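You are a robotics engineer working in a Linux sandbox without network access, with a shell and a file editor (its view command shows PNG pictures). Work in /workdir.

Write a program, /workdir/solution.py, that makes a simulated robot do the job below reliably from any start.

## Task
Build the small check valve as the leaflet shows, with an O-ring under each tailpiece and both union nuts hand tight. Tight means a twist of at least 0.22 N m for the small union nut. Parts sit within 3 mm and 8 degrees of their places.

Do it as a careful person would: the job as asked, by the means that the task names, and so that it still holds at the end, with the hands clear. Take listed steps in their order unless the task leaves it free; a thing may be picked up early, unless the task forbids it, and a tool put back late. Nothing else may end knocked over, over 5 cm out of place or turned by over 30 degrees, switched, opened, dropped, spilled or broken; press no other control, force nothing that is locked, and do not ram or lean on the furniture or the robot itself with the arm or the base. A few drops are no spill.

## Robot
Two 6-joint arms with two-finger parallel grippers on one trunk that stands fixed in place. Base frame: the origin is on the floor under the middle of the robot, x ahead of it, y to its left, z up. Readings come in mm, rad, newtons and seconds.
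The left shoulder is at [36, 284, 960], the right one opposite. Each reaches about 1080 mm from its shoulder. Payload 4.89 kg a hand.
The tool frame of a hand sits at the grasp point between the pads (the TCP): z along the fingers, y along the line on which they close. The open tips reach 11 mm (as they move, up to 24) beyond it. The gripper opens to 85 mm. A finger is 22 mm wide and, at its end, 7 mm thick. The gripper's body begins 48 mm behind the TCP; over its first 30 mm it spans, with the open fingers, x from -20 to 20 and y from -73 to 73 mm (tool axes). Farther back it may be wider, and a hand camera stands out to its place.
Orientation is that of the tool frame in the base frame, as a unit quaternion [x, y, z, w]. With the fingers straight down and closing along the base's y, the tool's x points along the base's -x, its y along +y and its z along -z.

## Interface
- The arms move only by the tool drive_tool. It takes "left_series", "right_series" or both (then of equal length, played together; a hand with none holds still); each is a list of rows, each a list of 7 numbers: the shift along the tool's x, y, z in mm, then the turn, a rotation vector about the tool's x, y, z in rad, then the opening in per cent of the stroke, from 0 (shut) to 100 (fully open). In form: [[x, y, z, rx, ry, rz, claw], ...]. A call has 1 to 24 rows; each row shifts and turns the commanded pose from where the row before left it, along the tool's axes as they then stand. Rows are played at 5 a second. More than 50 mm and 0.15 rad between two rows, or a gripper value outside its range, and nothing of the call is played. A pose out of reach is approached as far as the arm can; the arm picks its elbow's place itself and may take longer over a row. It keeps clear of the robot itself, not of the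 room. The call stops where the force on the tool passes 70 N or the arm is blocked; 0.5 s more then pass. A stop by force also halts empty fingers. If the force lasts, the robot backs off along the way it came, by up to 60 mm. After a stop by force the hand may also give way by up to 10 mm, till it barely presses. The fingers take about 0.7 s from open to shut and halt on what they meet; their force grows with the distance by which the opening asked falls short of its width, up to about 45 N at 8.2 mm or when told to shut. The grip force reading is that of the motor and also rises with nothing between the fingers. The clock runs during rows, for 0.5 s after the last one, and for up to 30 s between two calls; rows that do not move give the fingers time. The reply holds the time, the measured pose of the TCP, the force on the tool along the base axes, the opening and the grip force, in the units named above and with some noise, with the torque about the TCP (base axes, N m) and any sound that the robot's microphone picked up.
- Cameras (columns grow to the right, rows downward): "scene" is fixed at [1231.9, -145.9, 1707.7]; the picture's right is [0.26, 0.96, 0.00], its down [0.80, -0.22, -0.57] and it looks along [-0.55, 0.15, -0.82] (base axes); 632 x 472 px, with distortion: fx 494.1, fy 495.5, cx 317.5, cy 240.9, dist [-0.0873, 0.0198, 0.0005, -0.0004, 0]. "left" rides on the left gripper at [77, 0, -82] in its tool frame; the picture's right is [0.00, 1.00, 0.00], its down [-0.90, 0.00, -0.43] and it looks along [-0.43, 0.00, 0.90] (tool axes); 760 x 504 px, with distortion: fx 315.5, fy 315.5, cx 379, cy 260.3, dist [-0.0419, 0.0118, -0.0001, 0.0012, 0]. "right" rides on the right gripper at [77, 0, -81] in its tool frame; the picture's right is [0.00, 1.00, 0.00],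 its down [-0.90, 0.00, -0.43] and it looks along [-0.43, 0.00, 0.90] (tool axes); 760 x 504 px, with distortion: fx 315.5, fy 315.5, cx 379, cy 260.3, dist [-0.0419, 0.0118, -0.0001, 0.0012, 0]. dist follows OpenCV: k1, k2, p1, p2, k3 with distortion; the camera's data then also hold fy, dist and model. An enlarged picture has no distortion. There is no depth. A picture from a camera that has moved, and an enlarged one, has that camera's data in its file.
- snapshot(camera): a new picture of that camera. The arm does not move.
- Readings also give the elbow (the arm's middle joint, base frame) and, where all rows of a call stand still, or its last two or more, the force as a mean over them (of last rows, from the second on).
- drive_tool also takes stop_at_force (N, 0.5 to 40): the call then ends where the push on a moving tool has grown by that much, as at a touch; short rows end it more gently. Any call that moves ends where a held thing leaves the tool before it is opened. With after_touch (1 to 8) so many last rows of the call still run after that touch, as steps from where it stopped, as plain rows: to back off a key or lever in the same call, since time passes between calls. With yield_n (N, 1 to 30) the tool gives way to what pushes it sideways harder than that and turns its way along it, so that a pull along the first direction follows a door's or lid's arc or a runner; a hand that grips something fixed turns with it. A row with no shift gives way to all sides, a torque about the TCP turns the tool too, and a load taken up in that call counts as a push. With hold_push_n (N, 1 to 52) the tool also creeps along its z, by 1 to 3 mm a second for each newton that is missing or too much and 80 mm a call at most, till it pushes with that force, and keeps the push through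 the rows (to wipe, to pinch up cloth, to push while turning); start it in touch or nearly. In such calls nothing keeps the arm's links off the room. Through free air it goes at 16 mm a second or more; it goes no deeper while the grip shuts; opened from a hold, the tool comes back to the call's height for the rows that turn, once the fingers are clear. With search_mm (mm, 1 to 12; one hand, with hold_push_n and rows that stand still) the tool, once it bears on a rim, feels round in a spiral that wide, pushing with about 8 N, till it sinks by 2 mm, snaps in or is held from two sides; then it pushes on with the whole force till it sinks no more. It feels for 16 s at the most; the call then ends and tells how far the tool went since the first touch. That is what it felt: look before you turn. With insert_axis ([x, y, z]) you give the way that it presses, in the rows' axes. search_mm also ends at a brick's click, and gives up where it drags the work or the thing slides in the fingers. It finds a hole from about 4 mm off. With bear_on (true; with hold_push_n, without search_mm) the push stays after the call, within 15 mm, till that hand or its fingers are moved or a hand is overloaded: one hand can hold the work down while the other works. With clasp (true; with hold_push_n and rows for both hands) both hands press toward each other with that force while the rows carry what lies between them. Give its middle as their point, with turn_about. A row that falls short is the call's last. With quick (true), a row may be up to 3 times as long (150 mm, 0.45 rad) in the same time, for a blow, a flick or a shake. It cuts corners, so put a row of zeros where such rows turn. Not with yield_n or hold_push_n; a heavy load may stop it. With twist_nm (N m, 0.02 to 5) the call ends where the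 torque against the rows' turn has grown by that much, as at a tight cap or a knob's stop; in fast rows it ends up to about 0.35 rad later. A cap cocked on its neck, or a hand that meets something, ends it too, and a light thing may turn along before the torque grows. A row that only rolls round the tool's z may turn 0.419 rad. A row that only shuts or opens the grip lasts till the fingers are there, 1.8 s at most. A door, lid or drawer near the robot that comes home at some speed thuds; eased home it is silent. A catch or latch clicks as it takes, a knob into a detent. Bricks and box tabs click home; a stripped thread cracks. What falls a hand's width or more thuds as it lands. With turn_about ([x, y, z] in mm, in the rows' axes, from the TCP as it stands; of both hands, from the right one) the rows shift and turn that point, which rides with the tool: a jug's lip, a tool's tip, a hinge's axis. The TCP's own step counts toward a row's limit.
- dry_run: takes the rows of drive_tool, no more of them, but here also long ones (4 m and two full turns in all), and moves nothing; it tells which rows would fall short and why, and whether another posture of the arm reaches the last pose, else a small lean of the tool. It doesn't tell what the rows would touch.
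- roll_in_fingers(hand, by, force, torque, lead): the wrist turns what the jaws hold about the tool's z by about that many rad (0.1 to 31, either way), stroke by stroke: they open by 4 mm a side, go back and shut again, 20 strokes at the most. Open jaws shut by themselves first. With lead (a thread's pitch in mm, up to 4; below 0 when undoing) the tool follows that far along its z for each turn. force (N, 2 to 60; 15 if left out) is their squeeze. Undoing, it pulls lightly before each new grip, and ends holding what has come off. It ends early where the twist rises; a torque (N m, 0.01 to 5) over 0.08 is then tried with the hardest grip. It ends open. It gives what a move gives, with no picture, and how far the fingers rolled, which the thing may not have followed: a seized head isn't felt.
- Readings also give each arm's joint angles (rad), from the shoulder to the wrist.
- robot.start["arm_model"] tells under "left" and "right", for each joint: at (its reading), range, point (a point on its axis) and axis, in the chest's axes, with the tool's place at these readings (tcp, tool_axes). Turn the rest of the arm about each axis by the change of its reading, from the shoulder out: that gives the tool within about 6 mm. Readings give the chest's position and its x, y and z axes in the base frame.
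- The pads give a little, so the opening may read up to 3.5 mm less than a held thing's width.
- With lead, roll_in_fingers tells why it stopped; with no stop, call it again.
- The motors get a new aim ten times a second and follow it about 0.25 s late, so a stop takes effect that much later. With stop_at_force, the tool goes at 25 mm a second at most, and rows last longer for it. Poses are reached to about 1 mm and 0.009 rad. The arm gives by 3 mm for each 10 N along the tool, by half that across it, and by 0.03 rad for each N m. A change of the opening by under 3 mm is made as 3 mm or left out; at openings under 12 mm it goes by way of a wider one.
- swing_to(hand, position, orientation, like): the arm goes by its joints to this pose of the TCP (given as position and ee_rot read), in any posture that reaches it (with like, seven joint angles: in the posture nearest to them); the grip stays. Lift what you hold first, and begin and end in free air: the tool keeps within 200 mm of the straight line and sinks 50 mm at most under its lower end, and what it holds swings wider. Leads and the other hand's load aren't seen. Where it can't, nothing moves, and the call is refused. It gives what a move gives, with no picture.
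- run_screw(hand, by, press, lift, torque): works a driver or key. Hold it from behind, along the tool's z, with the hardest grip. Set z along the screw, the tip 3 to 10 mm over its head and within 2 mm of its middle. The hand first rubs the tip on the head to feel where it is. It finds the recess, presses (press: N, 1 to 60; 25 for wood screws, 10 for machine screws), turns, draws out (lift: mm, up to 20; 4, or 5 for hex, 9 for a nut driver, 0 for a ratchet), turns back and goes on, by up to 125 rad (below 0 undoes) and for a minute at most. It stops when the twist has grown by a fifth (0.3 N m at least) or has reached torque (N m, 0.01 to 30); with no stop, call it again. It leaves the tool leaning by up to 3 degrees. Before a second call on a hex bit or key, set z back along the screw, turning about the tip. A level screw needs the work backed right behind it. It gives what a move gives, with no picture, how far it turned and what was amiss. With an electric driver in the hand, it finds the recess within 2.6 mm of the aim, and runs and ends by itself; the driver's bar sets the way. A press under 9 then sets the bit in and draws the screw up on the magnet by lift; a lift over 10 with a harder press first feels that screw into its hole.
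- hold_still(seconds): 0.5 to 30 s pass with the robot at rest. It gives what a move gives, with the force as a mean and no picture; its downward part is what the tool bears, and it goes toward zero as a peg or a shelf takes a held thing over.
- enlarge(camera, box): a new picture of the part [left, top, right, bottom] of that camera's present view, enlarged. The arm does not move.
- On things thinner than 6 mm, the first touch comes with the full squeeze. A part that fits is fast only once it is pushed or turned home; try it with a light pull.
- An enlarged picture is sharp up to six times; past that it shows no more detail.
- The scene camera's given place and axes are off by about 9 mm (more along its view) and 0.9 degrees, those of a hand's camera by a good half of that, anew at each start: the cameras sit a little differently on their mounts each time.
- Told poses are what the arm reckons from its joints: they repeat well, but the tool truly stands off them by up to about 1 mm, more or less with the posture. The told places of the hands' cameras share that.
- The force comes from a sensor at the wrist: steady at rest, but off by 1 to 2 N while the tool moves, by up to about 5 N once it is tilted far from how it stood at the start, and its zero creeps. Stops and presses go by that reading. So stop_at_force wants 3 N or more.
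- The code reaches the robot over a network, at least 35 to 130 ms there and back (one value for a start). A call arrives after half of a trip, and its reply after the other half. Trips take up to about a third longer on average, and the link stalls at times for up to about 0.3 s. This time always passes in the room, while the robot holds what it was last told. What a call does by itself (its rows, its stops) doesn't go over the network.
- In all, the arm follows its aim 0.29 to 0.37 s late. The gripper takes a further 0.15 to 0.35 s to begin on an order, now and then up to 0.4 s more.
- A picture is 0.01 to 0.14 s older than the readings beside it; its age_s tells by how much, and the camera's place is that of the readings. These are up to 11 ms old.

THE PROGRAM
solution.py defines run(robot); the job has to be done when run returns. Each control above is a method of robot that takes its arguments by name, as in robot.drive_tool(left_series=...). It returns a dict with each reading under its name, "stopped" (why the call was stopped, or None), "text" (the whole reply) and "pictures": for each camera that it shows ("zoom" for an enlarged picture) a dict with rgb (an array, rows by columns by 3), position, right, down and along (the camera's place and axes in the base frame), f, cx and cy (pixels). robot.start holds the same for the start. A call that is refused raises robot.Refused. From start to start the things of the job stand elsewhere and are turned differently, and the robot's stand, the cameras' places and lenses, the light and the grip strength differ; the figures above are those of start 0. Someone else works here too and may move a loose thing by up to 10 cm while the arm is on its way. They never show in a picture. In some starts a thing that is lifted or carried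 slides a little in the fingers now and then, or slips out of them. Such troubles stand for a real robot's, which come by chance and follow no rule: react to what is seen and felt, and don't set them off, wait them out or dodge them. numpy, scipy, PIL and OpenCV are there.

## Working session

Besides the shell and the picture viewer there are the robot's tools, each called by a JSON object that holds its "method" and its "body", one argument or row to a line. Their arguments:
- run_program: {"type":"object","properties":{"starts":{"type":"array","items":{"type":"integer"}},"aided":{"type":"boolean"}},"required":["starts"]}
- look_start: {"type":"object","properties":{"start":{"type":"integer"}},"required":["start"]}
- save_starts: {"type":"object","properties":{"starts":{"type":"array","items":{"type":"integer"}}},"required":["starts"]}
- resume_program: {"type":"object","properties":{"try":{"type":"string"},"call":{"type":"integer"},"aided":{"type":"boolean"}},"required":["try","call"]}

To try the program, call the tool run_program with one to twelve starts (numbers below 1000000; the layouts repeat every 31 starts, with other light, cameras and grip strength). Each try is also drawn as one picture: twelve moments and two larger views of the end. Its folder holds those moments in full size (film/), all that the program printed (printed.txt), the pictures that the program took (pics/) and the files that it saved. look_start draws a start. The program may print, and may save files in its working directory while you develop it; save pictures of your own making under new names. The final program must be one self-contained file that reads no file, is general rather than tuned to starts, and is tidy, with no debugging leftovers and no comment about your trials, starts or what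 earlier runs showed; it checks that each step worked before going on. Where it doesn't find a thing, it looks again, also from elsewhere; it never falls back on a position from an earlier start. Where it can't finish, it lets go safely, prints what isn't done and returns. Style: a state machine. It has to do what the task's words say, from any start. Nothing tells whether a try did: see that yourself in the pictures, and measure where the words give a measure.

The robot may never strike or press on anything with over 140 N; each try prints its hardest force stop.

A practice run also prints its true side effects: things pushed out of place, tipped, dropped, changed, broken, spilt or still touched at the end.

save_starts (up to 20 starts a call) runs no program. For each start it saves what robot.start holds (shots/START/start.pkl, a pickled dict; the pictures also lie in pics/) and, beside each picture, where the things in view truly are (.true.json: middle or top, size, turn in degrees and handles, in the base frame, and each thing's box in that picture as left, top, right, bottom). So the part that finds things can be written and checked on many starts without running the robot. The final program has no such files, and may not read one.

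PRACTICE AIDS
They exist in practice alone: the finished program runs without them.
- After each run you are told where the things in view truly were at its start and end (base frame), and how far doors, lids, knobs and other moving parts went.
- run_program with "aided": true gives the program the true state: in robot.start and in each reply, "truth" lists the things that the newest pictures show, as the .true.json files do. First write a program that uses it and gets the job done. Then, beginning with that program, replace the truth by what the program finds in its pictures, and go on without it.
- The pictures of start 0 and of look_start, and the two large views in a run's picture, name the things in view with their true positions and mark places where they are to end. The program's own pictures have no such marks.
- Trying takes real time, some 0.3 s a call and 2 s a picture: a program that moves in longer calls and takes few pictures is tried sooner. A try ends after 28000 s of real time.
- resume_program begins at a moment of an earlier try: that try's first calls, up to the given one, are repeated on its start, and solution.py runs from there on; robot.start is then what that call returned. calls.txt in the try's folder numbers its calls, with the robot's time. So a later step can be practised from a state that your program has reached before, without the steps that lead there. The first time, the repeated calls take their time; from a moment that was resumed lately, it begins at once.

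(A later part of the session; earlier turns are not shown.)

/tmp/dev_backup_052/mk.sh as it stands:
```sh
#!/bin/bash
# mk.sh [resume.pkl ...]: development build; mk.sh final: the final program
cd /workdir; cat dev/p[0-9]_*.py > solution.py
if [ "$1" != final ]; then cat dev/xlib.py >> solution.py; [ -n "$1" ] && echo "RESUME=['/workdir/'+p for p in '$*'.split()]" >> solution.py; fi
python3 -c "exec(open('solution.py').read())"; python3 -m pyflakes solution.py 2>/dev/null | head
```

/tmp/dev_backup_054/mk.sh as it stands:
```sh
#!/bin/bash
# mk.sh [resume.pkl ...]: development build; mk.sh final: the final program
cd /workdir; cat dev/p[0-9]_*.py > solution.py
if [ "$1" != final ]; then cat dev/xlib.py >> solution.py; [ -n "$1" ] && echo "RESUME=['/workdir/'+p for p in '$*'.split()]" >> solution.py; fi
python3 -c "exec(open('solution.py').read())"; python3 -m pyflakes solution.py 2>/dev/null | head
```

View /tmp/a.png

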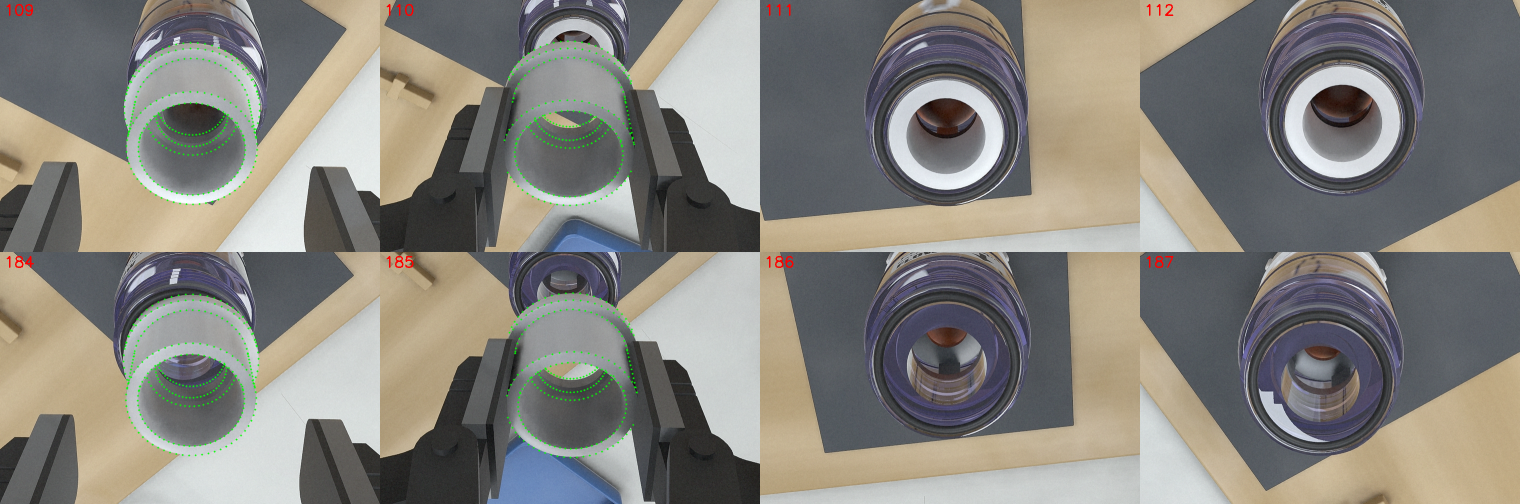

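```bash
cd /workdir; dev/mk.sh final; wc -l solution.py; cat dev/p1_geom.py dev/p3_arm.py
```

```text
2202 solution.py
"""Builds the small true union check valve as its leaflet shows.

The hand cameras are calibrated on the O-rings and survey the bench. Every part is measured from near by, picked up,
measured again in the fingers, lowered into the standing valve and then looked for in its place. Each union nut is
tightened by one hand while the other holds the barrel. After any setback the hands are freed and the bench is surveyed
anew. The state machine is the class Job, at the end.
"""
import functools
import itertools
from collections import Counter
from dataclasses import dataclass, field, replace
from enum import Enum, auto

import cv2
import numpy as np
from numpy.lib.stride_tricks import sliding_window_view
from scipy.optimize import least_squares
from scipy.spatial import KDTree
from scipy.spatial.distance import cdist
from scipy.spatial.transform import Rotation

# ---------------------------------------------------------------- geometry (mm, rad)

X, Y, UP = np.eye(3)
DEG = np.pi / 180


def vec(*values):
    return np.array(values, float)


def first(items):
    return items[0]


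def norm(v):
    return np.linalg.norm(v, axis=-1)


def unit(v):
    v = np.asarray(v, float)
    return v / np.maximum(norm(v), 1e-12)[..., None]


def heading(angle):
    return vec(np.cos(angle), np.sin(angle), 0)


def rot(vector):
    return cv2.Rodrigues(np.asarray(vector, float))[0]


def rotvec(matrix):
    return Rotation.from_matrix(matrix).as_rotvec()


def angle_between(a, b):
    return np.arctan2(norm(np.cross(a, b)), np.dot(a, b))


def turn_onto(a, b):
    """The smallest rotation that takes direction a to direction b."""
    return rot(unit(np.cross(a, b)) * angle_between(a, b))


def axes_from(z, x=None):
    """Right-handed axes with the given z, and x as near as possible to the given x."""
    z = unit(z)
    if x is None:
        x = vec(1, 0, 0) if abs(z[0]) < 0.9 else vec(0, 1, 0)
    x = unit(x - z * np.dot(x, z))
    return np.column_stack([x, np.cross(z, x), z])


@dataclass
class Pose:
    """A frame: its origin p and its axes R. A round part's z runs from its foot to its head."""
    p: np.ndarray
    R: np.ndarray

    @property
    def z(self):
        return self.R[:, 2]

    def __mul__(self, other):
        return Pose(self.at(other.p), self.R @ other.R)

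    def at(self, local):
        return self.p + np.asarray(local, float) @ self.R.T

    def local(self, points):
        return (np.asarray(points, float) - self.p) @ self.R

    def inverse(self):
        return Pose(-self.p @ self.R, self.R.T)

    def shifted(self, by):
        return Pose(self.p + by, self.R)

    def turned(self, R, about):
        return Pose(about + R @ (self.p - about), R @ self.R)

    def toward(self, other, share):
        return Pose(self.p + share * (other.p - self.p), self.R @ rot(share * rotvec(self.R.T @ other.R)))


def wrapped(angle):
    return (angle + np.pi) % (2 * np.pi) - np.pi


def bearing(direction):
    return np.arctan2(direction[1], direction[0])


def on_axis(point, axis):
    return Pose(np.asarray(point, float), axes_from(axis))


class Chain:
    """Forward and inverse kinematics of one arm, from the robot's own arm model."""
    JOINTS = [0, 1, 3, 4, 5, 6]

    def __init__(self, model, chest):
        self.q0 = np.array(model["at"])[self.JOINTS]
        self.low, self.high = np.array(model["range"])[self.JOINTS].T
        self.points = chest.at(np.array(model["point"])[self.JOINTS])
        self.axes = unit(np.array(model["axis"])[self.JOINTS] @ chest.R.T)
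        self.tool = chest * Pose(np.array(model["tcp"]), Rotation.from_matrix(model["tool_axes"]).as_matrix().T)
        self.base = self.points[0]

    def forward(self, q):
        """The tool's pose, and a point on and the direction of each joint's axis."""
        R, t = np.eye(3), np.zeros(3)
        points, axes = np.empty((6, 3)), np.empty((6, 3))
        for i in range(6):
            points[i], axes[i] = R @ self.points[i] + t, R @ self.axes[i]
            R = R @ rot(self.axes[i] * (q[i] - self.q0[i]))
            t = points[i] - R @ self.points[i]
        return Pose(t, R) * self.tool, points, axes

    def solve(self, pose, q):
        """Joint angles for the pose in the posture of q, well inside the limits, or None."""
        q = np.array(q, float)
        for _ in range(40):
            tool, points, axes = self.forward(q)
            error = np.r_[(pose.p - tool.p) / 300, rotvec(pose.R @ tool.R.T)]
            if norm(error) < 1e-4:
                q[5] = wrapped(q[5])
                inside = np.all((q > self.low + 0.03) & (q < self.high - 0.03))
                return q if inside and q[2] > 0.2 and 0.4 < q[4] < np.pi - 0.4 else None
            J = np.c_[np.cross(axes, tool.p - points) / 300, axes].T
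            step = J.T @ np.linalg.solve(J @ J.T + 1e-4 * np.eye(6), error)
            q += step * min(1, 0.6 / abs(step).max())
            q[2], q[4] = max(q[2], 0.1), np.clip(q[4], 0.2, np.pi - 0.2)
        return None

    def seed(self, pose):
        """Elbow-up joint angles from which the search for this pose converges."""
        reach = pose.p - 240 * pose.z - self.base
        swing = bearing(reach) * self.axes[0, 2] - np.arcsin(134 / max(norm(reach[:2]), 140))
        return vec(swing, 0.3, 1.4, 1.7 + np.arccos(np.clip(-pose.z[2], -1, 1)), np.pi / 2, 0)

    def reach(self, pose):
        """Joint angles for the pose, or None."""
        return self.solve(pose, self.seed(pose)) if norm(pose.p - 240 * pose.z - self.base) < 930 else None


# ---------------------------------------------------------------- one arm

class Setback(Exception):
    """A step did not work out; the job goes on with a fresh look."""


class NoView(Setback):
    """The camera has no place from which to see something."""


class Arm:
    """Motion, grip and camera of one hand. Both arms share one dict of readings."""
    REACH = 845             # from its base, with the tool pointing down

    def __init__(self, robot, side, readings, model):
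        self.robot, self.side, self.readings = robot, side, readings
        self.chain = Chain(model, Pose(vec(*readings["chest position"]), np.array(readings["chest axes"]).T))
        self.outward = np.sign(self.chain.base[1])
        self.home = vec(0.45 * self.outward * self.chain.axes[0, 2], -0.05, 1.4, 1.6, np.pi / 2, 0)
        self.mount = CAMERA_MOUNT
        self.lens = readings["pictures"][side]
        self.white = np.percentile(self.lens["rgb"].reshape(-1, 3), 85, axis=0)
        self.opening = min(self.width, STROKE)
        self.aim = self.pose
        self.held = None
        self.heard = ""

    def _read(self, name):
        return np.array(self.readings[f"{self.side}_{name}"], float)

    @property
    def pose(self):
        return Pose(self._read("position"), Rotation.from_quat(self._read("ee_rot")).as_matrix())

    @property
    def q(self):
        return self._read("joint angles")[Chain.JOINTS]

    @property
    def parked(self):
        return abs(self.q - self.home).max() < 0.1

    @property
    def yaw(self):
        return bearing(-self.pose.R[:, 0])

    @property
    def width(self):
        return float(self._read("width"))

    @property
    def spread(self):
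        return max(self.opening, self.width)

    @property
    def force(self):
        return self._read("force")

    @property
    def moment(self):
        return self._read("moment")

    def play(self, steps, **options):
        """Plays (shift, turn) steps in the tool's axes. Gives why the robot stopped, or None."""
        rows = [[*map(float, step), float(np.clip(100 * self.opening / STROKE, 0, 100))] for step in steps]
        for begin in range(0, len(rows), 24):
            reply = self.robot.drive_tool(**{f"{self.side}_series": rows[begin:begin + 24]}, **options)
            self.readings.update(reply)
            self.heard += reply.get("heard") or ""
            if reply["stopped"]:
                self.aim = self.pose
                return reply["stopped"]
        return None

    def follow(self, poses, speed=150.0, spin=0.6, **options):
        """Goes through the poses at the given mm/s and rad/s."""
        steps, last = [], self.aim
        for pose in poses:
            count = int(max(norm(pose.p - last.p) / speed, norm(rotvec(last.R.T @ pose.R)) / spin) * 5) + 1
            for a, b in itertools.pairwise(last.toward(pose, k / count) for k in range(count + 1)):
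                steps.append(np.r_[a.local(b.p), rotvec(a.R.T @ b.R)])
            last = pose
        self.aim = last
        stopped = self.play(steps, **options)
        self.aim = self.aim.toward(self.pose, 1.0 if norm(self.aim.p - self.pose.p) > 1.5 else 0.25)
        return stopped

    def move(self, *poses, speed=150.0, exact=False):
        """A move through free air; an exact one is corrected till the reading agrees."""
        stopped = self.follow(poses, speed)
        if stopped and "left the tool" in stopped and not self.held:
            stopped = self.follow(poses[-1:], speed)
        for _ in range(4):
            if stopped or norm(self.pose.p - poses[-1].p) < (0.7 if exact else 4):
                break
            stopped = "it bears on something" if norm(self.force) > 18 else self.follow(poses[-1:], speed)
        if stopped or norm(self.pose.p - poses[-1].p) > 8:
            raise Setback(f"the {self.side} arm was stopped: {stopped}")

    def feel(self, pose, speed, force):
        """Goes toward the pose till it touches something. Tells whether it did."""
        stopped = self.follow([pose], speed, stop_at_force=force)
        self.aim = self.pose
        return bool(stopped)

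    def push(self, force, rows):
        self.play(np.zeros((rows, 6)), hold_push_n=force)

    def ease(self, force):
        """Ends a push of this force; the arm's aim then still lies deeper than its tool."""
        self.play([(0, 0, -0.2 * force, 0, 0, 0)] * 2)
        self.aim = self.pose

    def roll(self, angle, step=0.4, lead=0.0, pause=0, **options):
        """Turns the tool about its own axis, going on by lead for each full turn. Gives why it stopped, or None."""
        count, advance = int(abs(angle) / step) + 1, lead * angle / (2 * np.pi)
        self.aim = self.aim * Pose(UP * advance, rot(UP * angle))
        return self.play([(0, 0, advance / count, 0, 0, angle / count)] * count + [np.zeros(6)] * pause, **options)

    def wrist_room(self, way, limit=2.8):
        """The roll, that way round (1 or -1), that takes the wrist to its limit."""
        tool, _, axes = self.chain.forward(self.q)
        return way * limit - np.sign(axes[5] @ tool.z) * self.q[5]

    def swing(self, route):
        """Goes through these sets of joint angles."""
        self.move(*(self.chain.forward(q)[0] for q in joint_steps(route, 0.1)[1:]), speed=100 if self.held else 240)

    def rest(self, rows=2):
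        self.play(np.zeros((rows, 6)))

    def grip(self, opening):
        self.opening = float(np.clip(opening, 0, STROKE))
        self.rest(1)

    def look(self, point=None, radius=None):
        """A picture of all that the camera sees, or an enlarged one of the surroundings of a point."""
        if point is None:
            picture = self.robot.snapshot(camera=self.side)["pictures"][self.side]
        else:
            whole = View(self.lens, self.pose, self.mount, self.width, self.white)
            half = vec(whole.extent[0] / whole.extent[1], 1) * np.clip(1.1 * radius * whole.scale(point), 42, 245)
            low = np.clip(whole.project(point) - half, 0, whole.extent - 2 * half)
            picture = self.robot.enlarge(camera=self.side, box=[*map(float, low), *map(float, low + 2 * half)])
            picture = picture["pictures"]["zoom"]
        axes = Rotation.from_matrix(np.column_stack([picture[k] for k in ("right", "down", "along")])).as_matrix()
        return View(picture, Pose(self.pose.p, axes @ CAMERA_AXES.T), self.mount, self.width, self.white)

    def aiming(self, point, azimuth, slant, distance, bias=0.0):
        """The tool's pose for a look at the point, slanting down toward azimuth; bias moves it up in the picture."""
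        sight, axis = (heading(azimuth) * np.sin(angle) - UP * np.cos(angle) for angle in (slant, slant + bias))
        return Pose(point - distance * sight, axes_from(axis, heading(azimuth + np.pi / 2))) * self.mount.inverse()

    def placing(self, foot, yaw, pitch=0.0):
        """The tool's pose that brings the held part's foot there, upright or pitched about the fingers' line."""
        part = self.held.pose
        part = Pose(part.p, axes_from(part.z, np.cross(Y, part.z)))
        return Pose(foot, rot(UP * yaw) @ rot(Y * pitch)) * part.inverse()

    def facing(self, point):
        return bearing(point - self.chain.base)

    def distance(self, point):
        return norm((point - self.chain.base)[:2])

    def reaches(self, point):
        """Whether the arm can work straight down on this point."""
        return self.distance(point) < self.REACH

    def spheres(self, q):
        """The tool's pose, and spheres (x, y, z, radius) round the arm from the elbow to the flange."""
        tool, points, _ = self.chain.forward(q)
        centres = np.r_[np.linspace(points[2], points[3], 7), [points[4], tool.at((0, 0, -242)), points[5]]]
        return tool, np.c_[centres, [66, 50, 50, 50, 50, 50, 62, 62, 62, 48]]


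def joint_steps(route, step):
    legs = [np.linspace(a, b, int(abs(b - a).max() / step) + 2)[1:] for a, b in itertools.pairwise(route)]
    return np.concatenate([route[:1], *legs])


def tool_down(point, yaw):
    """The tool pointing down; at yaw 0 the camera is on the robot's side and the fingers close along y."""
    return Pose(np.asarray(point, float), axes_from(-UP, -heading(yaw)))
```

```bash
cd /workdir; cat dev/p2_vision.py dev/p5_survey.py
```

```text
# ---------------------------------------------------------------- shapes of the parts and the hand

class Shape:
    """A turned part. Each outline lists (radius, height[, fillet]) anticlockwise, from the part's foot.

    A tint is a measure of colour that is higher in the part than in whatever lies beside it.
    Of a clear part only the silhouette counts as an edge.
    """

    def __init__(self, colour, *outlines, tint=None, clear=False, sphere=False):
        self.colour, self.tint, self.clear, self.sphere, self._sketches = colour, tint, clear, sphere, {}
        self.outlines, polygons = outlines, [self._rounded(outline) for outline in outlines]
        sides = [np.roll(polygon, -1, 0) - polygon for polygon in polygons]
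        normals = [unit(side[:, ::-1] * (1, -1)) for side in sides]
        self.corners, self.sides, self.after = (np.concatenate(each) for each in (polygons, sides, normals))
        self.before = np.concatenate([np.roll(normal, 1, 0) for normal in normals])
        self.radius, self.base = self.corners[:, 0].max(), self.corners[:, 1].min()
        self.height = np.ptp(self.corners[:, 1])
        self.middle = (self.base + self.height / 2) * UP
        self.flip = Pose(2 * self.middle, np.diag([1.0, -1.0, -1.0]))
        self.size = np.hypot(2 * self.radius, self.height)
        solid = np.zeros((int(self.height * 10) + 20, int(self.radius * 10) + 10), np.uint8)
        for polygon in polygons:
            cv2.fillPoly(solid, [np.round((polygon + (0, 1 - self.base)) * 160).astype(np.int32)], 1, shift=4)
        self.solid = cv2.erode(solid, np.ones((5, 5))) > 0
        levels = np.linspace(0.2, self.height - 0.2, int(self.height / 5) + 2)
        radii = [np.nonzero(solid[int(10 * z + 10)])[0].max(initial=0) / 10 for z in levels]
        self.hull = np.array([r * heading(turn) + (self.base + z) * UP for r, z in zip(radii, levels)
                              for turn in np.linspace(0, 2 * np.pi, int(self.radius * 1.3), endpoint=False)])

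    @staticmethod
    def _rounded(outline):
        points = []
        for i, (r, z, *fillet) in enumerate(outline):
            corner = vec(r, z)
            back, on = (unit(vec(*outline[j % len(outline)][:2]) - corner) for j in (i - 1, i + 1))
            arc = np.linspace(0, np.pi / 2, 7)
            points += ([corner + 0.999 * fillet[0] * (back * (1 - np.sin(t)) + on * (1 - np.cos(t))) for t in arc]
                       if fillet else [corner])
        return np.array(points)

    def edges(self, eye, count=48):
        """Points, directions and outward normals of the creases and outlines that the eye sees (part's frame)."""
        turn = (np.arange(count) + 0.5) * 2 * np.pi / count
        outward = eye[0] * np.cos(turn) + eye[1] * np.sin(turn) - self.corners[:, :1]
        upward = eye[2] - self.corners[:, 1:]
        a, b = (n[:, :1] * outward + n[:, 1:] * upward for n in (self.before, self.after))
        sharp = ((self.before * self.after).sum(1) < 0.75)[:, None]
        i, j = np.nonzero(((a * b < 0) | (sharp & (a > 0) & (b > 0))) & (self.corners[:, :1] > 0.1))
        places, turns, ways = [self.corners[i]], [turn[j]], [np.c_[-np.sin(turn[j]), np.cos(turn[j]), 0 * j]]
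        outs = [self.before[i] + self.after[i]]
        for k in np.nonzero((norm(self.sides) > 3.2) & (abs(self.after[:, 0]) > 0.9))[0]:
            (r, z), side = self.corners[k], self.sides[k]
            cosine = (r - self.after[k, 1] / self.after[k, 0] * (eye[2] - z)) / max(norm(eye[:2]), 1e-6)
            if abs(cosine) < 1:
                n = int(norm(side) / 2)
                for g in bearing(eye) + np.arccos(cosine) * vec(1, -1):
                    places.append(self.corners[k] + (np.arange(n)[:, None] + 0.5) / n * side)
                    turns.append(np.full(n, g))
                    outs.append(np.tile(self.after[k], (n, 1)))
                    ways.append(np.tile(unit(side[0] * heading(g) + side[1] * UP), (n, 1)))
        places, turns, ways, outs = (np.concatenate(each) for each in (places, turns, ways, outs))
        points, outs = (np.c_[v[:, 0] * np.cos(turns), v[:, 0] * np.sin(turns), v[:, 1]] for v in (places, outs))
        steps = np.arange(-self.size if self.clear else 0.6, self.size, 0.8)
        sight = points[:, None] + unit(eye - points)[:, None] * steps[:, None]
        row = np.clip(((sight[..., 2] - self.base) * 10 + 10.5).astype(int), 0, len(self.solid) - 1)
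        column = np.minimum((np.hypot(sight[..., 0], sight[..., 1]) * 10 + 0.5).astype(int), self.solid.shape[1] - 1)
        seen = ~self.solid[row, column].any(1)
        return points[seen], ways[seen], outs[seen]

    def sketch(self, eye):
        """The edges as a far eye in about that direction sees them; quick."""
        eye = eye - self.middle
        slant = round(angle_between(eye, UP) / 0.1)
        if slant not in self._sketches:
            far = self.middle + 380 * vec(np.sin(0.1 * slant), 0, np.cos(0.1 * slant))
            edges = np.array(self.edges(far, 36))
            self._sketches[slant] = edges[:, np.linspace(0, edges.shape[1] - 1, min(80, edges.shape[1])).astype(int)]
        return self._sketches[slant] @ rot(UP * bearing(eye)).T


def band(inner, outer, low, high, fillet=None):
    extra = (fillet,) if fillet else ()
    return [(r, z, *extra) for r, z in ((inner, low), (outer, low), (outer, high), (inner, high))]


def darkness(rgb):
    return rgb @ np.float32([-0.58, -0.58, -0.58])


def redness(rgb):
    return rgb @ np.float32([0.8, -0.6, -0.3])


def warmth(rgb):
    return rgb @ np.float32([0.7, 0, -0.7])


def purpleness(rgb):
    return np.minimum(rgb @ np.float32([200, -500, 300]) / (rgb[..., 1] + 25), 70)


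CAMERA_AXES = axes_from(vec(-0.43, 0, 0.903), vec(0, 1, 0))
CAMERA_MOUNT = Pose(vec(76.6, 0, -82), CAMERA_AXES)
STROKE = 85.0


def fingertip(width):
    """How far the fingertips reach beyond the TCP at this opening."""
    return np.sqrt(57.1 ** 2 - (width / 2 - 5.5) ** 2) - 33.0


def hand_boxes(width):
    """Lowest and highest corners of boxes round the pads, their backs and links, the palm and the camera."""
    y, z = width / 2, fingertip(width)
    one = np.array([[(-11, y, z - 38), (11, y + 7.5, z)],
                    [(-8, y + 7, z - 40), (8, y + 13.5, z - 6)],
                    [(-19, y, z - 70), (19, y + 35, z - 38)]])
    other = one.copy()
    other[:, :, 1] = -one[:, ::-1, 1]
    return np.r_[one, other, [[(-20, -73, -100), (20, 73, -48)], [(-38, -38, -150), (38, 38, -94)],
                              [(30, -20, -125), (99, 20, -80)], [(-55, -18, -120), (-30, 18, -83)]]]


# ---------------------------------------------------------------- pictures

WHITE_LEVEL = 170


def has_colour(image, colour):
    """Where a white-balanced image shows this colour."""
    r, g, b = np.moveaxis(image / WHITE_LEVEL, -1, 0)
    tests = {"purple": lambda: (b - g > 0.1 * g + 0.02) & (r > 0.93 * g),
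             "orange": lambda: (r > 1.6 * g) & (g > 1.15 * b),
             "white": lambda: (g > 0.42) & (abs(r - b) < 0.28 * g),
             "grey": lambda: (g < 0.62) & (abs(r - b) < 0.13),
             "black": lambda: g < 0.5,
             "white or purple": lambda: tests["white"]() | tests["purple"]()}
    return tests[colour]()


class View:
    """A hand camera's picture, with the pose and the opening of that hand."""

    def __init__(self, picture, tool, mount, width, white):
        self.rgb, self.tool, self.width = picture["rgb"], tool, width
        self.camera = tool * mount
        self.focal = vec(picture["f"], picture.get("fy", picture["f"]))
        self.centre = vec(picture["cx"], picture["cy"])
        self.dist = np.array(picture.get("dist", np.zeros(5)), float)
        self.image = cv2.GaussianBlur((self.rgb * (WHITE_LEVEL / white)).astype(np.float32), (0, 0), 0.9)
        self.extent = vec(*self.rgb.shape[1::-1])
        self._orientation = {}

    def project(self, points, camera=None):
        q = (camera or self.camera).local(points)
        x, y = q[..., 0] / q[..., 2], q[..., 1] / q[..., 2]
        k1, k2, p1, p2, k3 = self.dist
        r = x * x + y * y
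        gain = 1 + r * (k1 + r * (k2 + r * k3))
        bent = [x * gain + 2 * p1 * x * y + p2 * (r + 2 * x * x), y * gain + p1 * (r + 2 * y * y) + 2 * p2 * x * y]
        return np.stack(bent, -1) * self.focal + self.centre

    def scale(self, point):
        """Pixels per mm at that point."""
        return self.focal[0] / self.camera.local(point)[2]

    def shows(self, points):
        """Which points lie in the picture and not behind a finger."""
        pixels = self.project(points)
        inside = np.all((pixels > 2) & (pixels < self.extent - 3), -1) & (self.camera.local(points)[..., 2] > 20)
        eye, ends = self.tool.local(self.camera.p), self.tool.local(points)
        for box in hand_boxes(self.width)[:7] + vec(-0.4, 0.4)[:, None]:
            shares = np.sort((box - eye) / (ends - eye + 1e-9)[..., None, :], -2)
            enter, leave = shares[..., 0, :].max(-1), shares[..., 1, :].min(-1)
            inside &= (enter > leave) | (enter > 1)
        return inside

    def colours(self, pixels):
        flat = np.clip(pixels, -9e3, 9e3).reshape(-1, pixels.shape[-2], 2).astype(np.float32)
        found = cv2.remap(self.image, flat[..., 0], flat[..., 1], cv2.INTER_CUBIC, borderMode=cv2.BORDER_REPLICATE)
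        return found.reshape(pixels.shape[:-1] + (3,))

    def outline(self, shape, pose, count=48):
        """The part's edges in this picture: points in the part's frame, their pixels and their normals."""
        edges = shape.edges(pose.local(self.camera.p), count)
        shown = self.shows(pose.at(edges[0]))
        points, ways, outs = (each[shown] for each in edges)
        pixels = self.project(pose.at(points))
        along, outward = (self.project(pose.at(points + 0.05 * each)) - pixels for each in (ways, outs))
        normals = unit(along)[:, ::-1] * (-1, 1)
        return points, pixels, normals * np.where((normals * outward).sum(1) < 0, -1, 1)[:, None]

    def nearest_edges(self, pixels, normals, reach, tint):
        """Offset and strength of the best edge along each normal."""
        steps = np.arange(-np.ceil(reach) - 1, np.ceil(reach) + 1.01, 0.5)
        line = pixels[:, None] + steps[:, None] * normals[:, None]
        along = (normals[:, ::-1] * (-1, 1))[:, None]
        profile = sum(self.colours(line + k * along) for k in (-3, -1.5, 0, 1.5, 3)) / 5
        change = 2 * np.gradient(tint(profile) if tint else profile, axis=1)
        slope = np.maximum(-change, 0) if tint else norm(change)
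        peak = (slope[:, 1:-1] >= slope[:, :-2]) & (slope[:, 1:-1] >= slope[:, 2:])
        merit = peak * np.sqrt(slope[:, 1:-1]) * np.exp(-(steps[1:-1] / reach) ** 2)
        best = 1 + merit.argmax(1)
        a, b, c = (slope[np.arange(len(pixels)), best + k] for k in (-1, 0, 1))
        return steps[best] + 0.25 * np.clip((a - c) / np.minimum(a - 2 * b + c, -1e-6), -1, 1), b * peak.any(1)

    def orientation(self, shrink, tint):
        """Edge directions in the shrunk picture, as long as the edge is clear; doubled angles without a tint."""
        if (shrink, tint) not in self._orientation:
            small = cv2.resize(self.image, None, fx=1 / shrink, fy=1 / shrink, interpolation=cv2.INTER_AREA)
            gx, gy = (cv2.Sobel(tint(small) if tint else small, -1, *order) / 8 for order in ((1, 0), (0, 1)))
            if tint:
                ways = -np.dstack([gx, gy])
            else:
                ways = np.dstack([(gx * gx - gy * gy).sum(2), 2 * (gx * gy).sum(2)])
            ways /= norm(ways)[..., None] + (6 if tint else 12)
            self._orientation[shrink, tint] = cv2.GaussianBlur(ways, (0, 0), 0.7)
        return self._orientation[shrink, tint]

    def creases(self):
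        """Doubled edge angles, weighted by how far each edge stands out from its surroundings."""
        gx, gy = (cv2.Sobel(self.image, -1, *order) / 8 for order in ((1, 0), (0, 1)))
        doubled = np.dstack([(gx * gx - gy * gy).sum(2), 2 * (gx * gy).sum(2)])
        strength = np.sqrt(norm(doubled))
        return (unit(doubled) * (strength / (cv2.GaussianBlur(strength, (0, 0), 3) + 1))[..., None]).astype(np.float32)


def slide(shape, view, pose, radius, grain=0.5):
    """Moves the pose across the line of sight to where the picture's edges agree best. Gives (merit, pose)."""
    middle = pose.at(shape.middle)
    points, pixels, normals = view.outline(shape, pose, 36)
    if len(points) < 20:
        return 0.0, pose
    shrink = max(1, round(view.scale(middle) * grain))
    reach = int(radius * view.scale(middle) / shrink) + 1
    field_ = view.orientation(shrink, shape.tint)
    cells = np.round((pixels + 0.5) / shrink - 0.5).astype(int)
    low, high = cells.min(0), cells.max(0)
    stencil = np.zeros((*(high - low + 1)[::-1], 2), np.float32)
    doubled = np.c_[normals[:, 0] ** 2 - normals[:, 1] ** 2, 2 * normals[:, 0] * normals[:, 1]]
    np.add.at(stencil, tuple((cells - low).T[::-1]), (normals if shape.tint else doubled) / len(points))
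    window = cv2.warpAffine(field_, np.float32([[1, 0, reach - low[0]], [0, 1, reach - low[1]]]),
                            tuple(int(n) for n in high - low + 1 + 2 * reach), flags=cv2.INTER_NEAREST)
    _, merit, _, spot = cv2.minMaxLoc(cv2.matchTemplate(window, stencil, cv2.TM_CCORR))
    return merit, pose.shifted(view.camera.R[:, :2] @ (vec(*spot) - reach) * shrink / view.scale(middle))


def nudged(pose, shape, x):
    """The pose shifted by x[:3] and tipped about the part's middle, so far that 20 mm away it moves by x[3:]."""
    tip = np.eye(3) if shape.sphere else rot(pose.R[:, :2] @ x[3:] / 20)
    return pose.turned(tip, pose.at(shape.middle)).shifted(x[:3])


def fit(shape, views, pose, reaches=(2, 1.2, 0.7, 0.4, 0.3), firmness=(0.03, 0.03)):
    """Draws the part's edges onto those of the pictures. Gives (share of edges found, pose)."""
    share = 0.0
    for reach in reaches:
        slopes, misses, weights = [], [], []
        for view in views:
            points, pixels, normals = view.outline(shape, pose)
            if len(points) < 10:
                continue
            scale = view.scale(pose.at(shape.middle))
            offsets, strengths = view.nearest_edges(pixels, normals, max(2, reach * scale), shape.tint)
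            moved = [view.project(nudged(pose, shape, 0.01 * x).at(points)) for x in np.eye(5)]
            slopes.append(((np.array(moved) - pixels) * normals).sum(2).T * 100 / scale)
            misses.append(offsets / scale)
            weights.append(np.clip((strengths - 1) / 4, 0, 1))
        if not slopes:
            return 0.0, pose
        slopes, misses, weights = (np.concatenate(each) for each in (slopes, misses, weights))
        x, spread = np.zeros(5), reach
        for _ in range(8):
            trust = weights / (1 + ((misses - slopes @ x) / spread) ** 2)
            stiffness = slopes.T @ (trust[:, None] * slopes) + np.diag(np.repeat(firmness, (3, 2)))
            x, spread = np.linalg.solve(stiffness, slopes.T @ (trust * misses)), max(0.25 * reach, 0.6 * spread)
< truncated lines 280-288 >
...ape, view, pose.shifted(depth * sight), radius) for depth in depths), key=first)
    return max((fit(shape, [view], start, **options) for _, start in starts[-2:]), key=first)


def triangulate(eyes, points, slack=0.02):
    """The point nearest to all sight lines; along each line its own guess counts a little."""
    holds = [np.eye(3) - (1 - slack) * np.outer(*[unit(point - eye)] * 2) for eye, point in zip(eyes, points)]
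    return np.linalg.solve(sum(holds), sum(hold @ point for hold, point in zip(holds, points)))


def measure(shape, views, guess, radius):
    """The part's pose from pictures of different sides, within radius of a guess: (share of edges found, pose)."""
    found = [locate(shape, view, guess, radius, reaches=(3, 2))[1] for view in views]
    middle = triangulate([view.camera.p for view in views], [pose.at(shape.middle) for pose in found])
    return fit(shape, views, guess.shifted(middle - guess.at(shape.middle)), reaches=(4, 3, 2, 1.2, 0.7, 0.4, 0.3))


def find_circles(views, circles, frame, span):
    """Shifts the frame in its plane, by up to span, onto these (radius, height) circles. Gives (merit, frame).

    Clear plastic is full of mirrored edges; only its true creases are whole circles in every picture.
    """
    turn = np.arange(72) * np.pi / 36
    ring = np.c_[np.cos(turn), np.sin(turn), 0 * turn]
    points = np.concatenate([r * ring + z * UP for r, z in circles])
    ways = np.tile(np.cross(UP, ring), (len(circles), 1))
    fields, step = [view.creases() for view in views], 0.2
    for _ in range(3):
        offsets = np.array(list(itertools.product(np.arange(-span, span + step / 2, step), repeat=2)))
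        merit = np.zeros(len(offsets))
        for view, creases in zip(views, fields):
            shown = view.shows(frame.at(points))
            if shown.sum() < 20:
                continue
            pixels = view.project(frame.at(points[shown]))
            slopes = np.array([view.project(frame.at(points[shown] + each)) - pixels for each in (X, Y)], np.float32)
            along = unit(view.project(frame.at((points + 0.05 * ways)[shown])) - pixels)
            doubled = np.c_[along[:, 1] ** 2 - along[:, 0] ** 2, -2 * along[:, 0] * along[:, 1]].astype(np.float32)
            for part in np.array_split(np.arange(len(offsets)), len(offsets) // 5000 + 1):
                spots = (pixels + np.tensordot(offsets[part], slopes, 1)).astype(np.float32)
                found = cv2.remap(creases, spots[..., 0], spots[..., 1], cv2.INTER_LINEAR)
                merit[part] += np.tensordot(found, doubled, 2) / len(pixels) / len(views)
        frame = frame.shifted(frame.R[:, :2] @ offsets[merit.argmax()])
        span, step = 2 * step, step / 2
    return merit.max(), frame


# ---------------------------------------------------------------- the survey: finding everything in wide pictures

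def refine_board(board, views):
    """Draws the outline of the mat, and then the far edges of the board too, onto those of the pictures."""
    def rectangle(half, height):
        corners = np.c_[half * ((1, 1), (-1, 1), (-1, -1), (1, -1), (1, 1)), np.full(5, height)]
        sides = list(itertools.pairwise(corners))
        return (np.concatenate([np.linspace(a, b, 32)[1:-1] for a, b in sides]),
                np.repeat([unit(b - a) for a, b in sides], 30, 0))

    def moved(x):
        return Pose(board.p + x[:3], rot(UP * x[3] / 200) @ board.R)

    mat, plywood = (*rectangle(MAT_HALF, MAT_THICKNESS), darkness), (*rectangle(BOARD_HALF, 0), warmth)
    for reach, outlines in ((16, [mat]), (8, [mat]), (5, [mat, plywood]), (3, [mat, plywood]), (2, [mat, plywood])):
        slopes, misses = [], []
        for view, (points, ways, tint) in itertools.product(views, outlines):
            far = ((points - board.local(view.camera.p)) * np.cross(ways, UP)).sum(1) > 0
            used = view.shows(board.at(points)) & (far | (tint is darkness))
            if used.any():
                pixels = view.project(board.at(points[used]))
                normals = unit(view.project(board.at((points + ways)[used])) - pixels)[:, ::-1] * (-1, 1)
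                misses.append(view.nearest_edges(pixels, normals, reach, tint)[0])
                shifts = [view.project(moved(x).at(points[used])) - pixels for x in np.eye(4)]
                swell = np.tile([tint is darkness, tint is warmth], (len(pixels), 1))
                slopes.append(np.c_[(np.array(shifts) * normals).sum(2).T, swell])
        slopes, misses = np.concatenate(slopes), np.concatenate(misses)
        board = moved(least_squares(lambda x: slopes @ x - misses, np.zeros(6), loss="cauchy", f_scale=reach / 4).x)
    return board


class Sheet:
    """A picture laid flat on a level grid over the work place. Places are in the board's frame."""
    CELL, LEVEL, TILE = 1.5, 10.0, 40
    LOW, COUNT = vec(-450, -270), (640, 440)
    QUARTERS = CELL * TILE / 4 * vec((-1, -1, 0), (-1, 1, 0), (1, -1, 0), (1, 1, 0))   # a tall part needs finer tiles

    def __init__(self, view, board):
        points = board.at(self.places(np.dstack(np.meshgrid(*map(np.arange, self.COUNT))), self.LEVEL))
        self.eye = board.local(view.camera.p)
        shown = cv2.erode(view.shows(points[2::4, 2::4]).astype(np.float32), np.ones((3, 3)))
        self.shown = cv2.resize(shown, self.COUNT)
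        self.image = view.colours(view.project(points))
        self._maps = {}

    @classmethod
    def places(cls, cells, heights):
        return np.concatenate([cls.LOW + cls.CELL * cells, np.broadcast_to(heights, cells.shape[:-1])[..., None]], -1)

    def cells(self, points):
        """Where the points show on the sheet, as column + j * row."""
        flat = self.eye + (points - self.eye) * (self.LEVEL - self.eye[2]) / (points[..., 2:] - self.eye[2])
        return (flat[..., :2] - self.LOW) @ (1, 1j) / self.CELL

    def edges(self, tint):
        """Edge directions as complex numbers, as long as the edge is clear; doubled angles without a tint."""
        if tint not in self._maps:
            image = tint(self.image) if tint else self.image
            slopes = (cv2.Sobel(image, -1, 1, 0) + 1j * cv2.Sobel(image, -1, 0, 1)) / 8
            ways = -slopes if tint else (slopes ** 2).sum(2)
            ways *= self.shown / (abs(ways) + (6 if tint else 16))
            real, imaginary = (cv2.GaussianBlur(np.float32(part), (0, 0), 0.6) for part in (ways.real, ways.imag))
            self._maps[tint] = (real + 1j * imaginary).astype(np.complex64)
        return self._maps[tint]

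    def raised(self, image, height, back=False):
        """An image on this sheet as it lies on the grid at another height, or the other way round."""
        origin, step = self.cells(self.places(vec((0, 0), (1, 1)), height))
        scale, origin = (step - origin).real, origin * image.shape[1] / self.COUNT[0]
        flags = cv2.INTER_LINEAR | (0 if back else cv2.WARP_INVERSE_MAP)
        warp = vec((scale, 0, origin.real), (0, scale, origin.imag))
        return cv2.warpAffine(image, warp, image.shape[1::-1], flags=flags)

    def coloured(self, colour):
        if colour not in self._maps:
            self._maps[colour] = has_colour(self.image, colour) * self.shown
        return self._maps[colour]

    def agreement(self, shape, pose, steps):
        """Whether the part shows, and how well edges and colour agree, for a square of shifts by whole cells."""
        def gather(image, spots):
            columns, rows = (np.clip(np.round(each).astype(int) - steps // 2, 0, count - steps)
                             for each, count in zip((spots.real, spots.imag), self.COUNT))
            return sliding_window_view(image, (steps, steps))[rows, columns]

        points, ways, outs = shape.sketch(pose.local(self.eye))
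        cells, along, inside = self.cells(pose.at([points, points + 0.1 * ways, points - 1.5 * unit(outs)]))
        shown = gather(self.shown, cells[::5]).mean(0)
        if not shown.any():
            return np.zeros((3, steps, steps))
        normals = 1j * (along - cells) / abs(along - cells)
        normals = normals * np.sign((normals.conj() * (cells - inside)).real) if shape.tint else normals ** 2
        edges = np.einsum("i,ijk", normals.conj().astype(np.complex64), gather(self.edges(shape.tint), cells)).real
        colour = gather(self.coloured(shape.colour), inside[::3]).mean(0)
        if shape.clear:
            outside = cells + 3 * normals
            colour = np.maximum(colour - gather(self.coloured(shape.colour), outside[::3]).mean(0), 0)
        return shown, edges / len(points), colour


def relief(groups):
    """Points of the edges on which both hands' sheets agree, and agree better than elsewhere on their sight lines."""
    sheets, heights, volume = sum(groups, []), np.arange(-12, 135, 3.0), []
    layers = {each: np.dstack([each.edges(darkness).real, each.edges(darkness).imag, each.shown]) for each in sheets}
    for height in heights:
        left, right = (sum(sheet.raised(layers[sheet], height) for sheet in group) for group in groups)
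        pairs = left * right
        agreement = (pairs[..., 0] + pairs[..., 1]) / np.maximum(pairs[..., 2], 3)
        volume.append(cv2.GaussianBlur(agreement, (0, 0), 2)[::2, ::2] - height / 3000)
    votes = np.zeros_like(volume)
    for sheet in sheets:
        best = np.max([sheet.raised(layer, height, back=True) for layer, height in zip(volume, heights)], 0)
        votes += [layer > 0.93 * sheet.raised(best, height) for layer, height in zip(volume, heights)]
    levels, rows, columns = np.nonzero((votes >= len(sheets) - 1) & (np.array(volume) > 0.08))
    return Sheet.places(2 * np.c_[columns, rows], heights[levels])


def leaning(angle, count):
    return [np.cos(angle) * UP + np.sin(angle) * heading(2 * np.pi * k / count) for k in range(count)]


class Survey:
    """Wide pictures of the work place from both hands, and the search for parts in them."""

    def __init__(self, bench, groups):
        boards = [refine_board(bench.board, group) for group in groups]
        between = boards[0].toward(boards[1], 0.5)
        self.bench, bench.board = bench, between.shifted(UP * (bench.board.p[2] - between.p[2]))
        sheets = [[Sheet(view, board) for view in group] for group, board in zip(groups, boards)]
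        self.sheets, self.relief = sum(sheets, []), relief(sheets)
        self.relief = self.relief[(abs(self.relief[:, :2] - (30, 50)) < (420, 250)).all(1)]
        self.rise = bench.board.p[2] + self.relief[:, 2] - bench.floor(bench.board.at(self.relief), 4)

    def clutter(self):
        """Points of what stands up from the floor. Stray ones are left out, the more strictly on the board's side."""
        points = self.relief[self.rise > 8]
        neighbours = KDTree(points).query_ball_point(points, 20, return_length=True)
        return self.bench.board.at(points[neighbours >= np.where(points[:, 1] > BOARD_HALF[1] + 5, 10, 60)])

    def merit(self, shape, pose, steps):
        """Moves the pose (board's frame) by up to half that many cells to where it suits best. Gives (merit, pose)."""
        shown, edges, colour = np.sum([sheet.agreement(shape, pose, steps) for sheet in self.sheets], 0)
        merits = (edges / np.maximum(shown, 2.5) + 0.15) * np.sqrt(colour / np.maximum(shown, 2.5))
        row, column = np.unravel_index(merits.argmax(), merits.shape)
        return merits.max(), pose.shifted(Sheet.CELL * vec(column - steps // 2, row - steps // 2, 0))

    def polish(self, shape, pose):
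        pose = self.merit(shape, pose, 12)[1]
        turns = vec(-5, 0, 5) * DEG if abs(pose.z[2]) < 0.5 else [0]
        poses = (pose.turned(rot(UP * turn), pose.at(shape.middle)) for turn in turns)
        return max((self.merit(shape, each, 6) for each in poses), key=first)

    def bonus(self, thing, pose):
        """What the purple barrel adds to the merit of a valve with white caps."""
        return 0 if thing.figure is thing.kind else self.merit(thing.shape, pose, 6)[0]

    def tiles(self, shape):
        """Middles of the squares in which this part may lie, by its colour or by edges above the floor."""
        colour = shape.colour.split()[-1]
        if colour in ("purple", "orange"):
            votes = [sum(sheet.raised(sheet.coloured(colour), height) for sheet in self.sheets)
                     for height in (15, shape.height / 2)]
            spots = Sheet.places(np.argwhere(np.max(votes, 0) > 1.9)[:, ::-1], 0)
        else:
            spots = self.relief[self.rise > min(shape.height - 8, 5)]
        size = Sheet.TILE * Sheet.CELL
        squares, counts = np.unique(np.concatenate([(spots[:, :2] + shift) // size for shift in (-8, 8)]), axis=0,
                                    return_counts=True)
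        middles = np.c_[(squares + 0.5) * size, 0 * counts][counts > 3]
        return middles[(abs(middles[:, :2] - (30, 50)) < (430, 260)).all(1)]

    def sunken(self, thing, pose):
        """Whether the part would lie inside the board."""
        points = pose.at(thing.hull)
        return np.any(points[:, 2] < self.bench.floor(points, -4) - 8)

    def candidates(self, thing, axes, count=6):
        """The best places, well apart, for the part resting with one of these axes: (merit, pose)."""
        shape, board, found, best = thing.figure.afar or thing.figure.shape, self.bench.board, [], []
        for middle in self.tiles(shape):
            inside, near = (self.bench.floor(board.at(middle), margin) >= board.p[2] for margin in (-45, 45))
            floors = {-BOARD_THICKNESS: not inside, 0.5: near, STAND_HEIGHT: near and shape.height < STAND_HEIGHT}
            for axis, floor in itertools.product(axes, filter(floors.get, floors)):
                on_edge = 0.1 < abs(axis[2]) < 0.99
                if not on_edge or (near and floor < 0):
                    pose = on_axis(middle - axis * shape.middle[2], axis)
                    pose = pose.shifted(UP * (floor - pose.at(thing.hull)[:, 2].min()))
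                    if abs(axis[2]) * shape.height < 80:
                        found.append(self.merit(shape, pose, Sheet.TILE))
                    else:
                        found += [self.merit(shape, pose.shifted(shift), Sheet.TILE // 2) for shift in Sheet.QUARTERS]
        found = [each for each in found if not self.sunken(thing, board * each[1])]
        found = [self.polish(shape, pose) for _, pose in sorted(found, key=first)[-40:]]
        found = [(merit + self.bonus(thing, pose), pose) for merit, pose in found]
        for merit, pose in sorted(found, key=first, reverse=True):
            middle = pose.at(shape.middle)
            in_sample = (abs(SAMPLE.local(middle)) < (26, 26, 96)).all()
            if not in_sample and all(norm(middle - other.at(shape.middle)) > 18 for _, other in best):
                best.append((merit, pose))
        return [(merit, board * pose) for merit, pose in best[:count]]
```

```bash
cd /workdir; cp solution.py /tmp/final_056.py; grep -n -i -E "truth|pickle|open\(|import os|xlib|log\(" solution.py; md5sum solution.py
```

```text
ac74d9969f4c2c14c5230237bb7e21c3  solution.py
```

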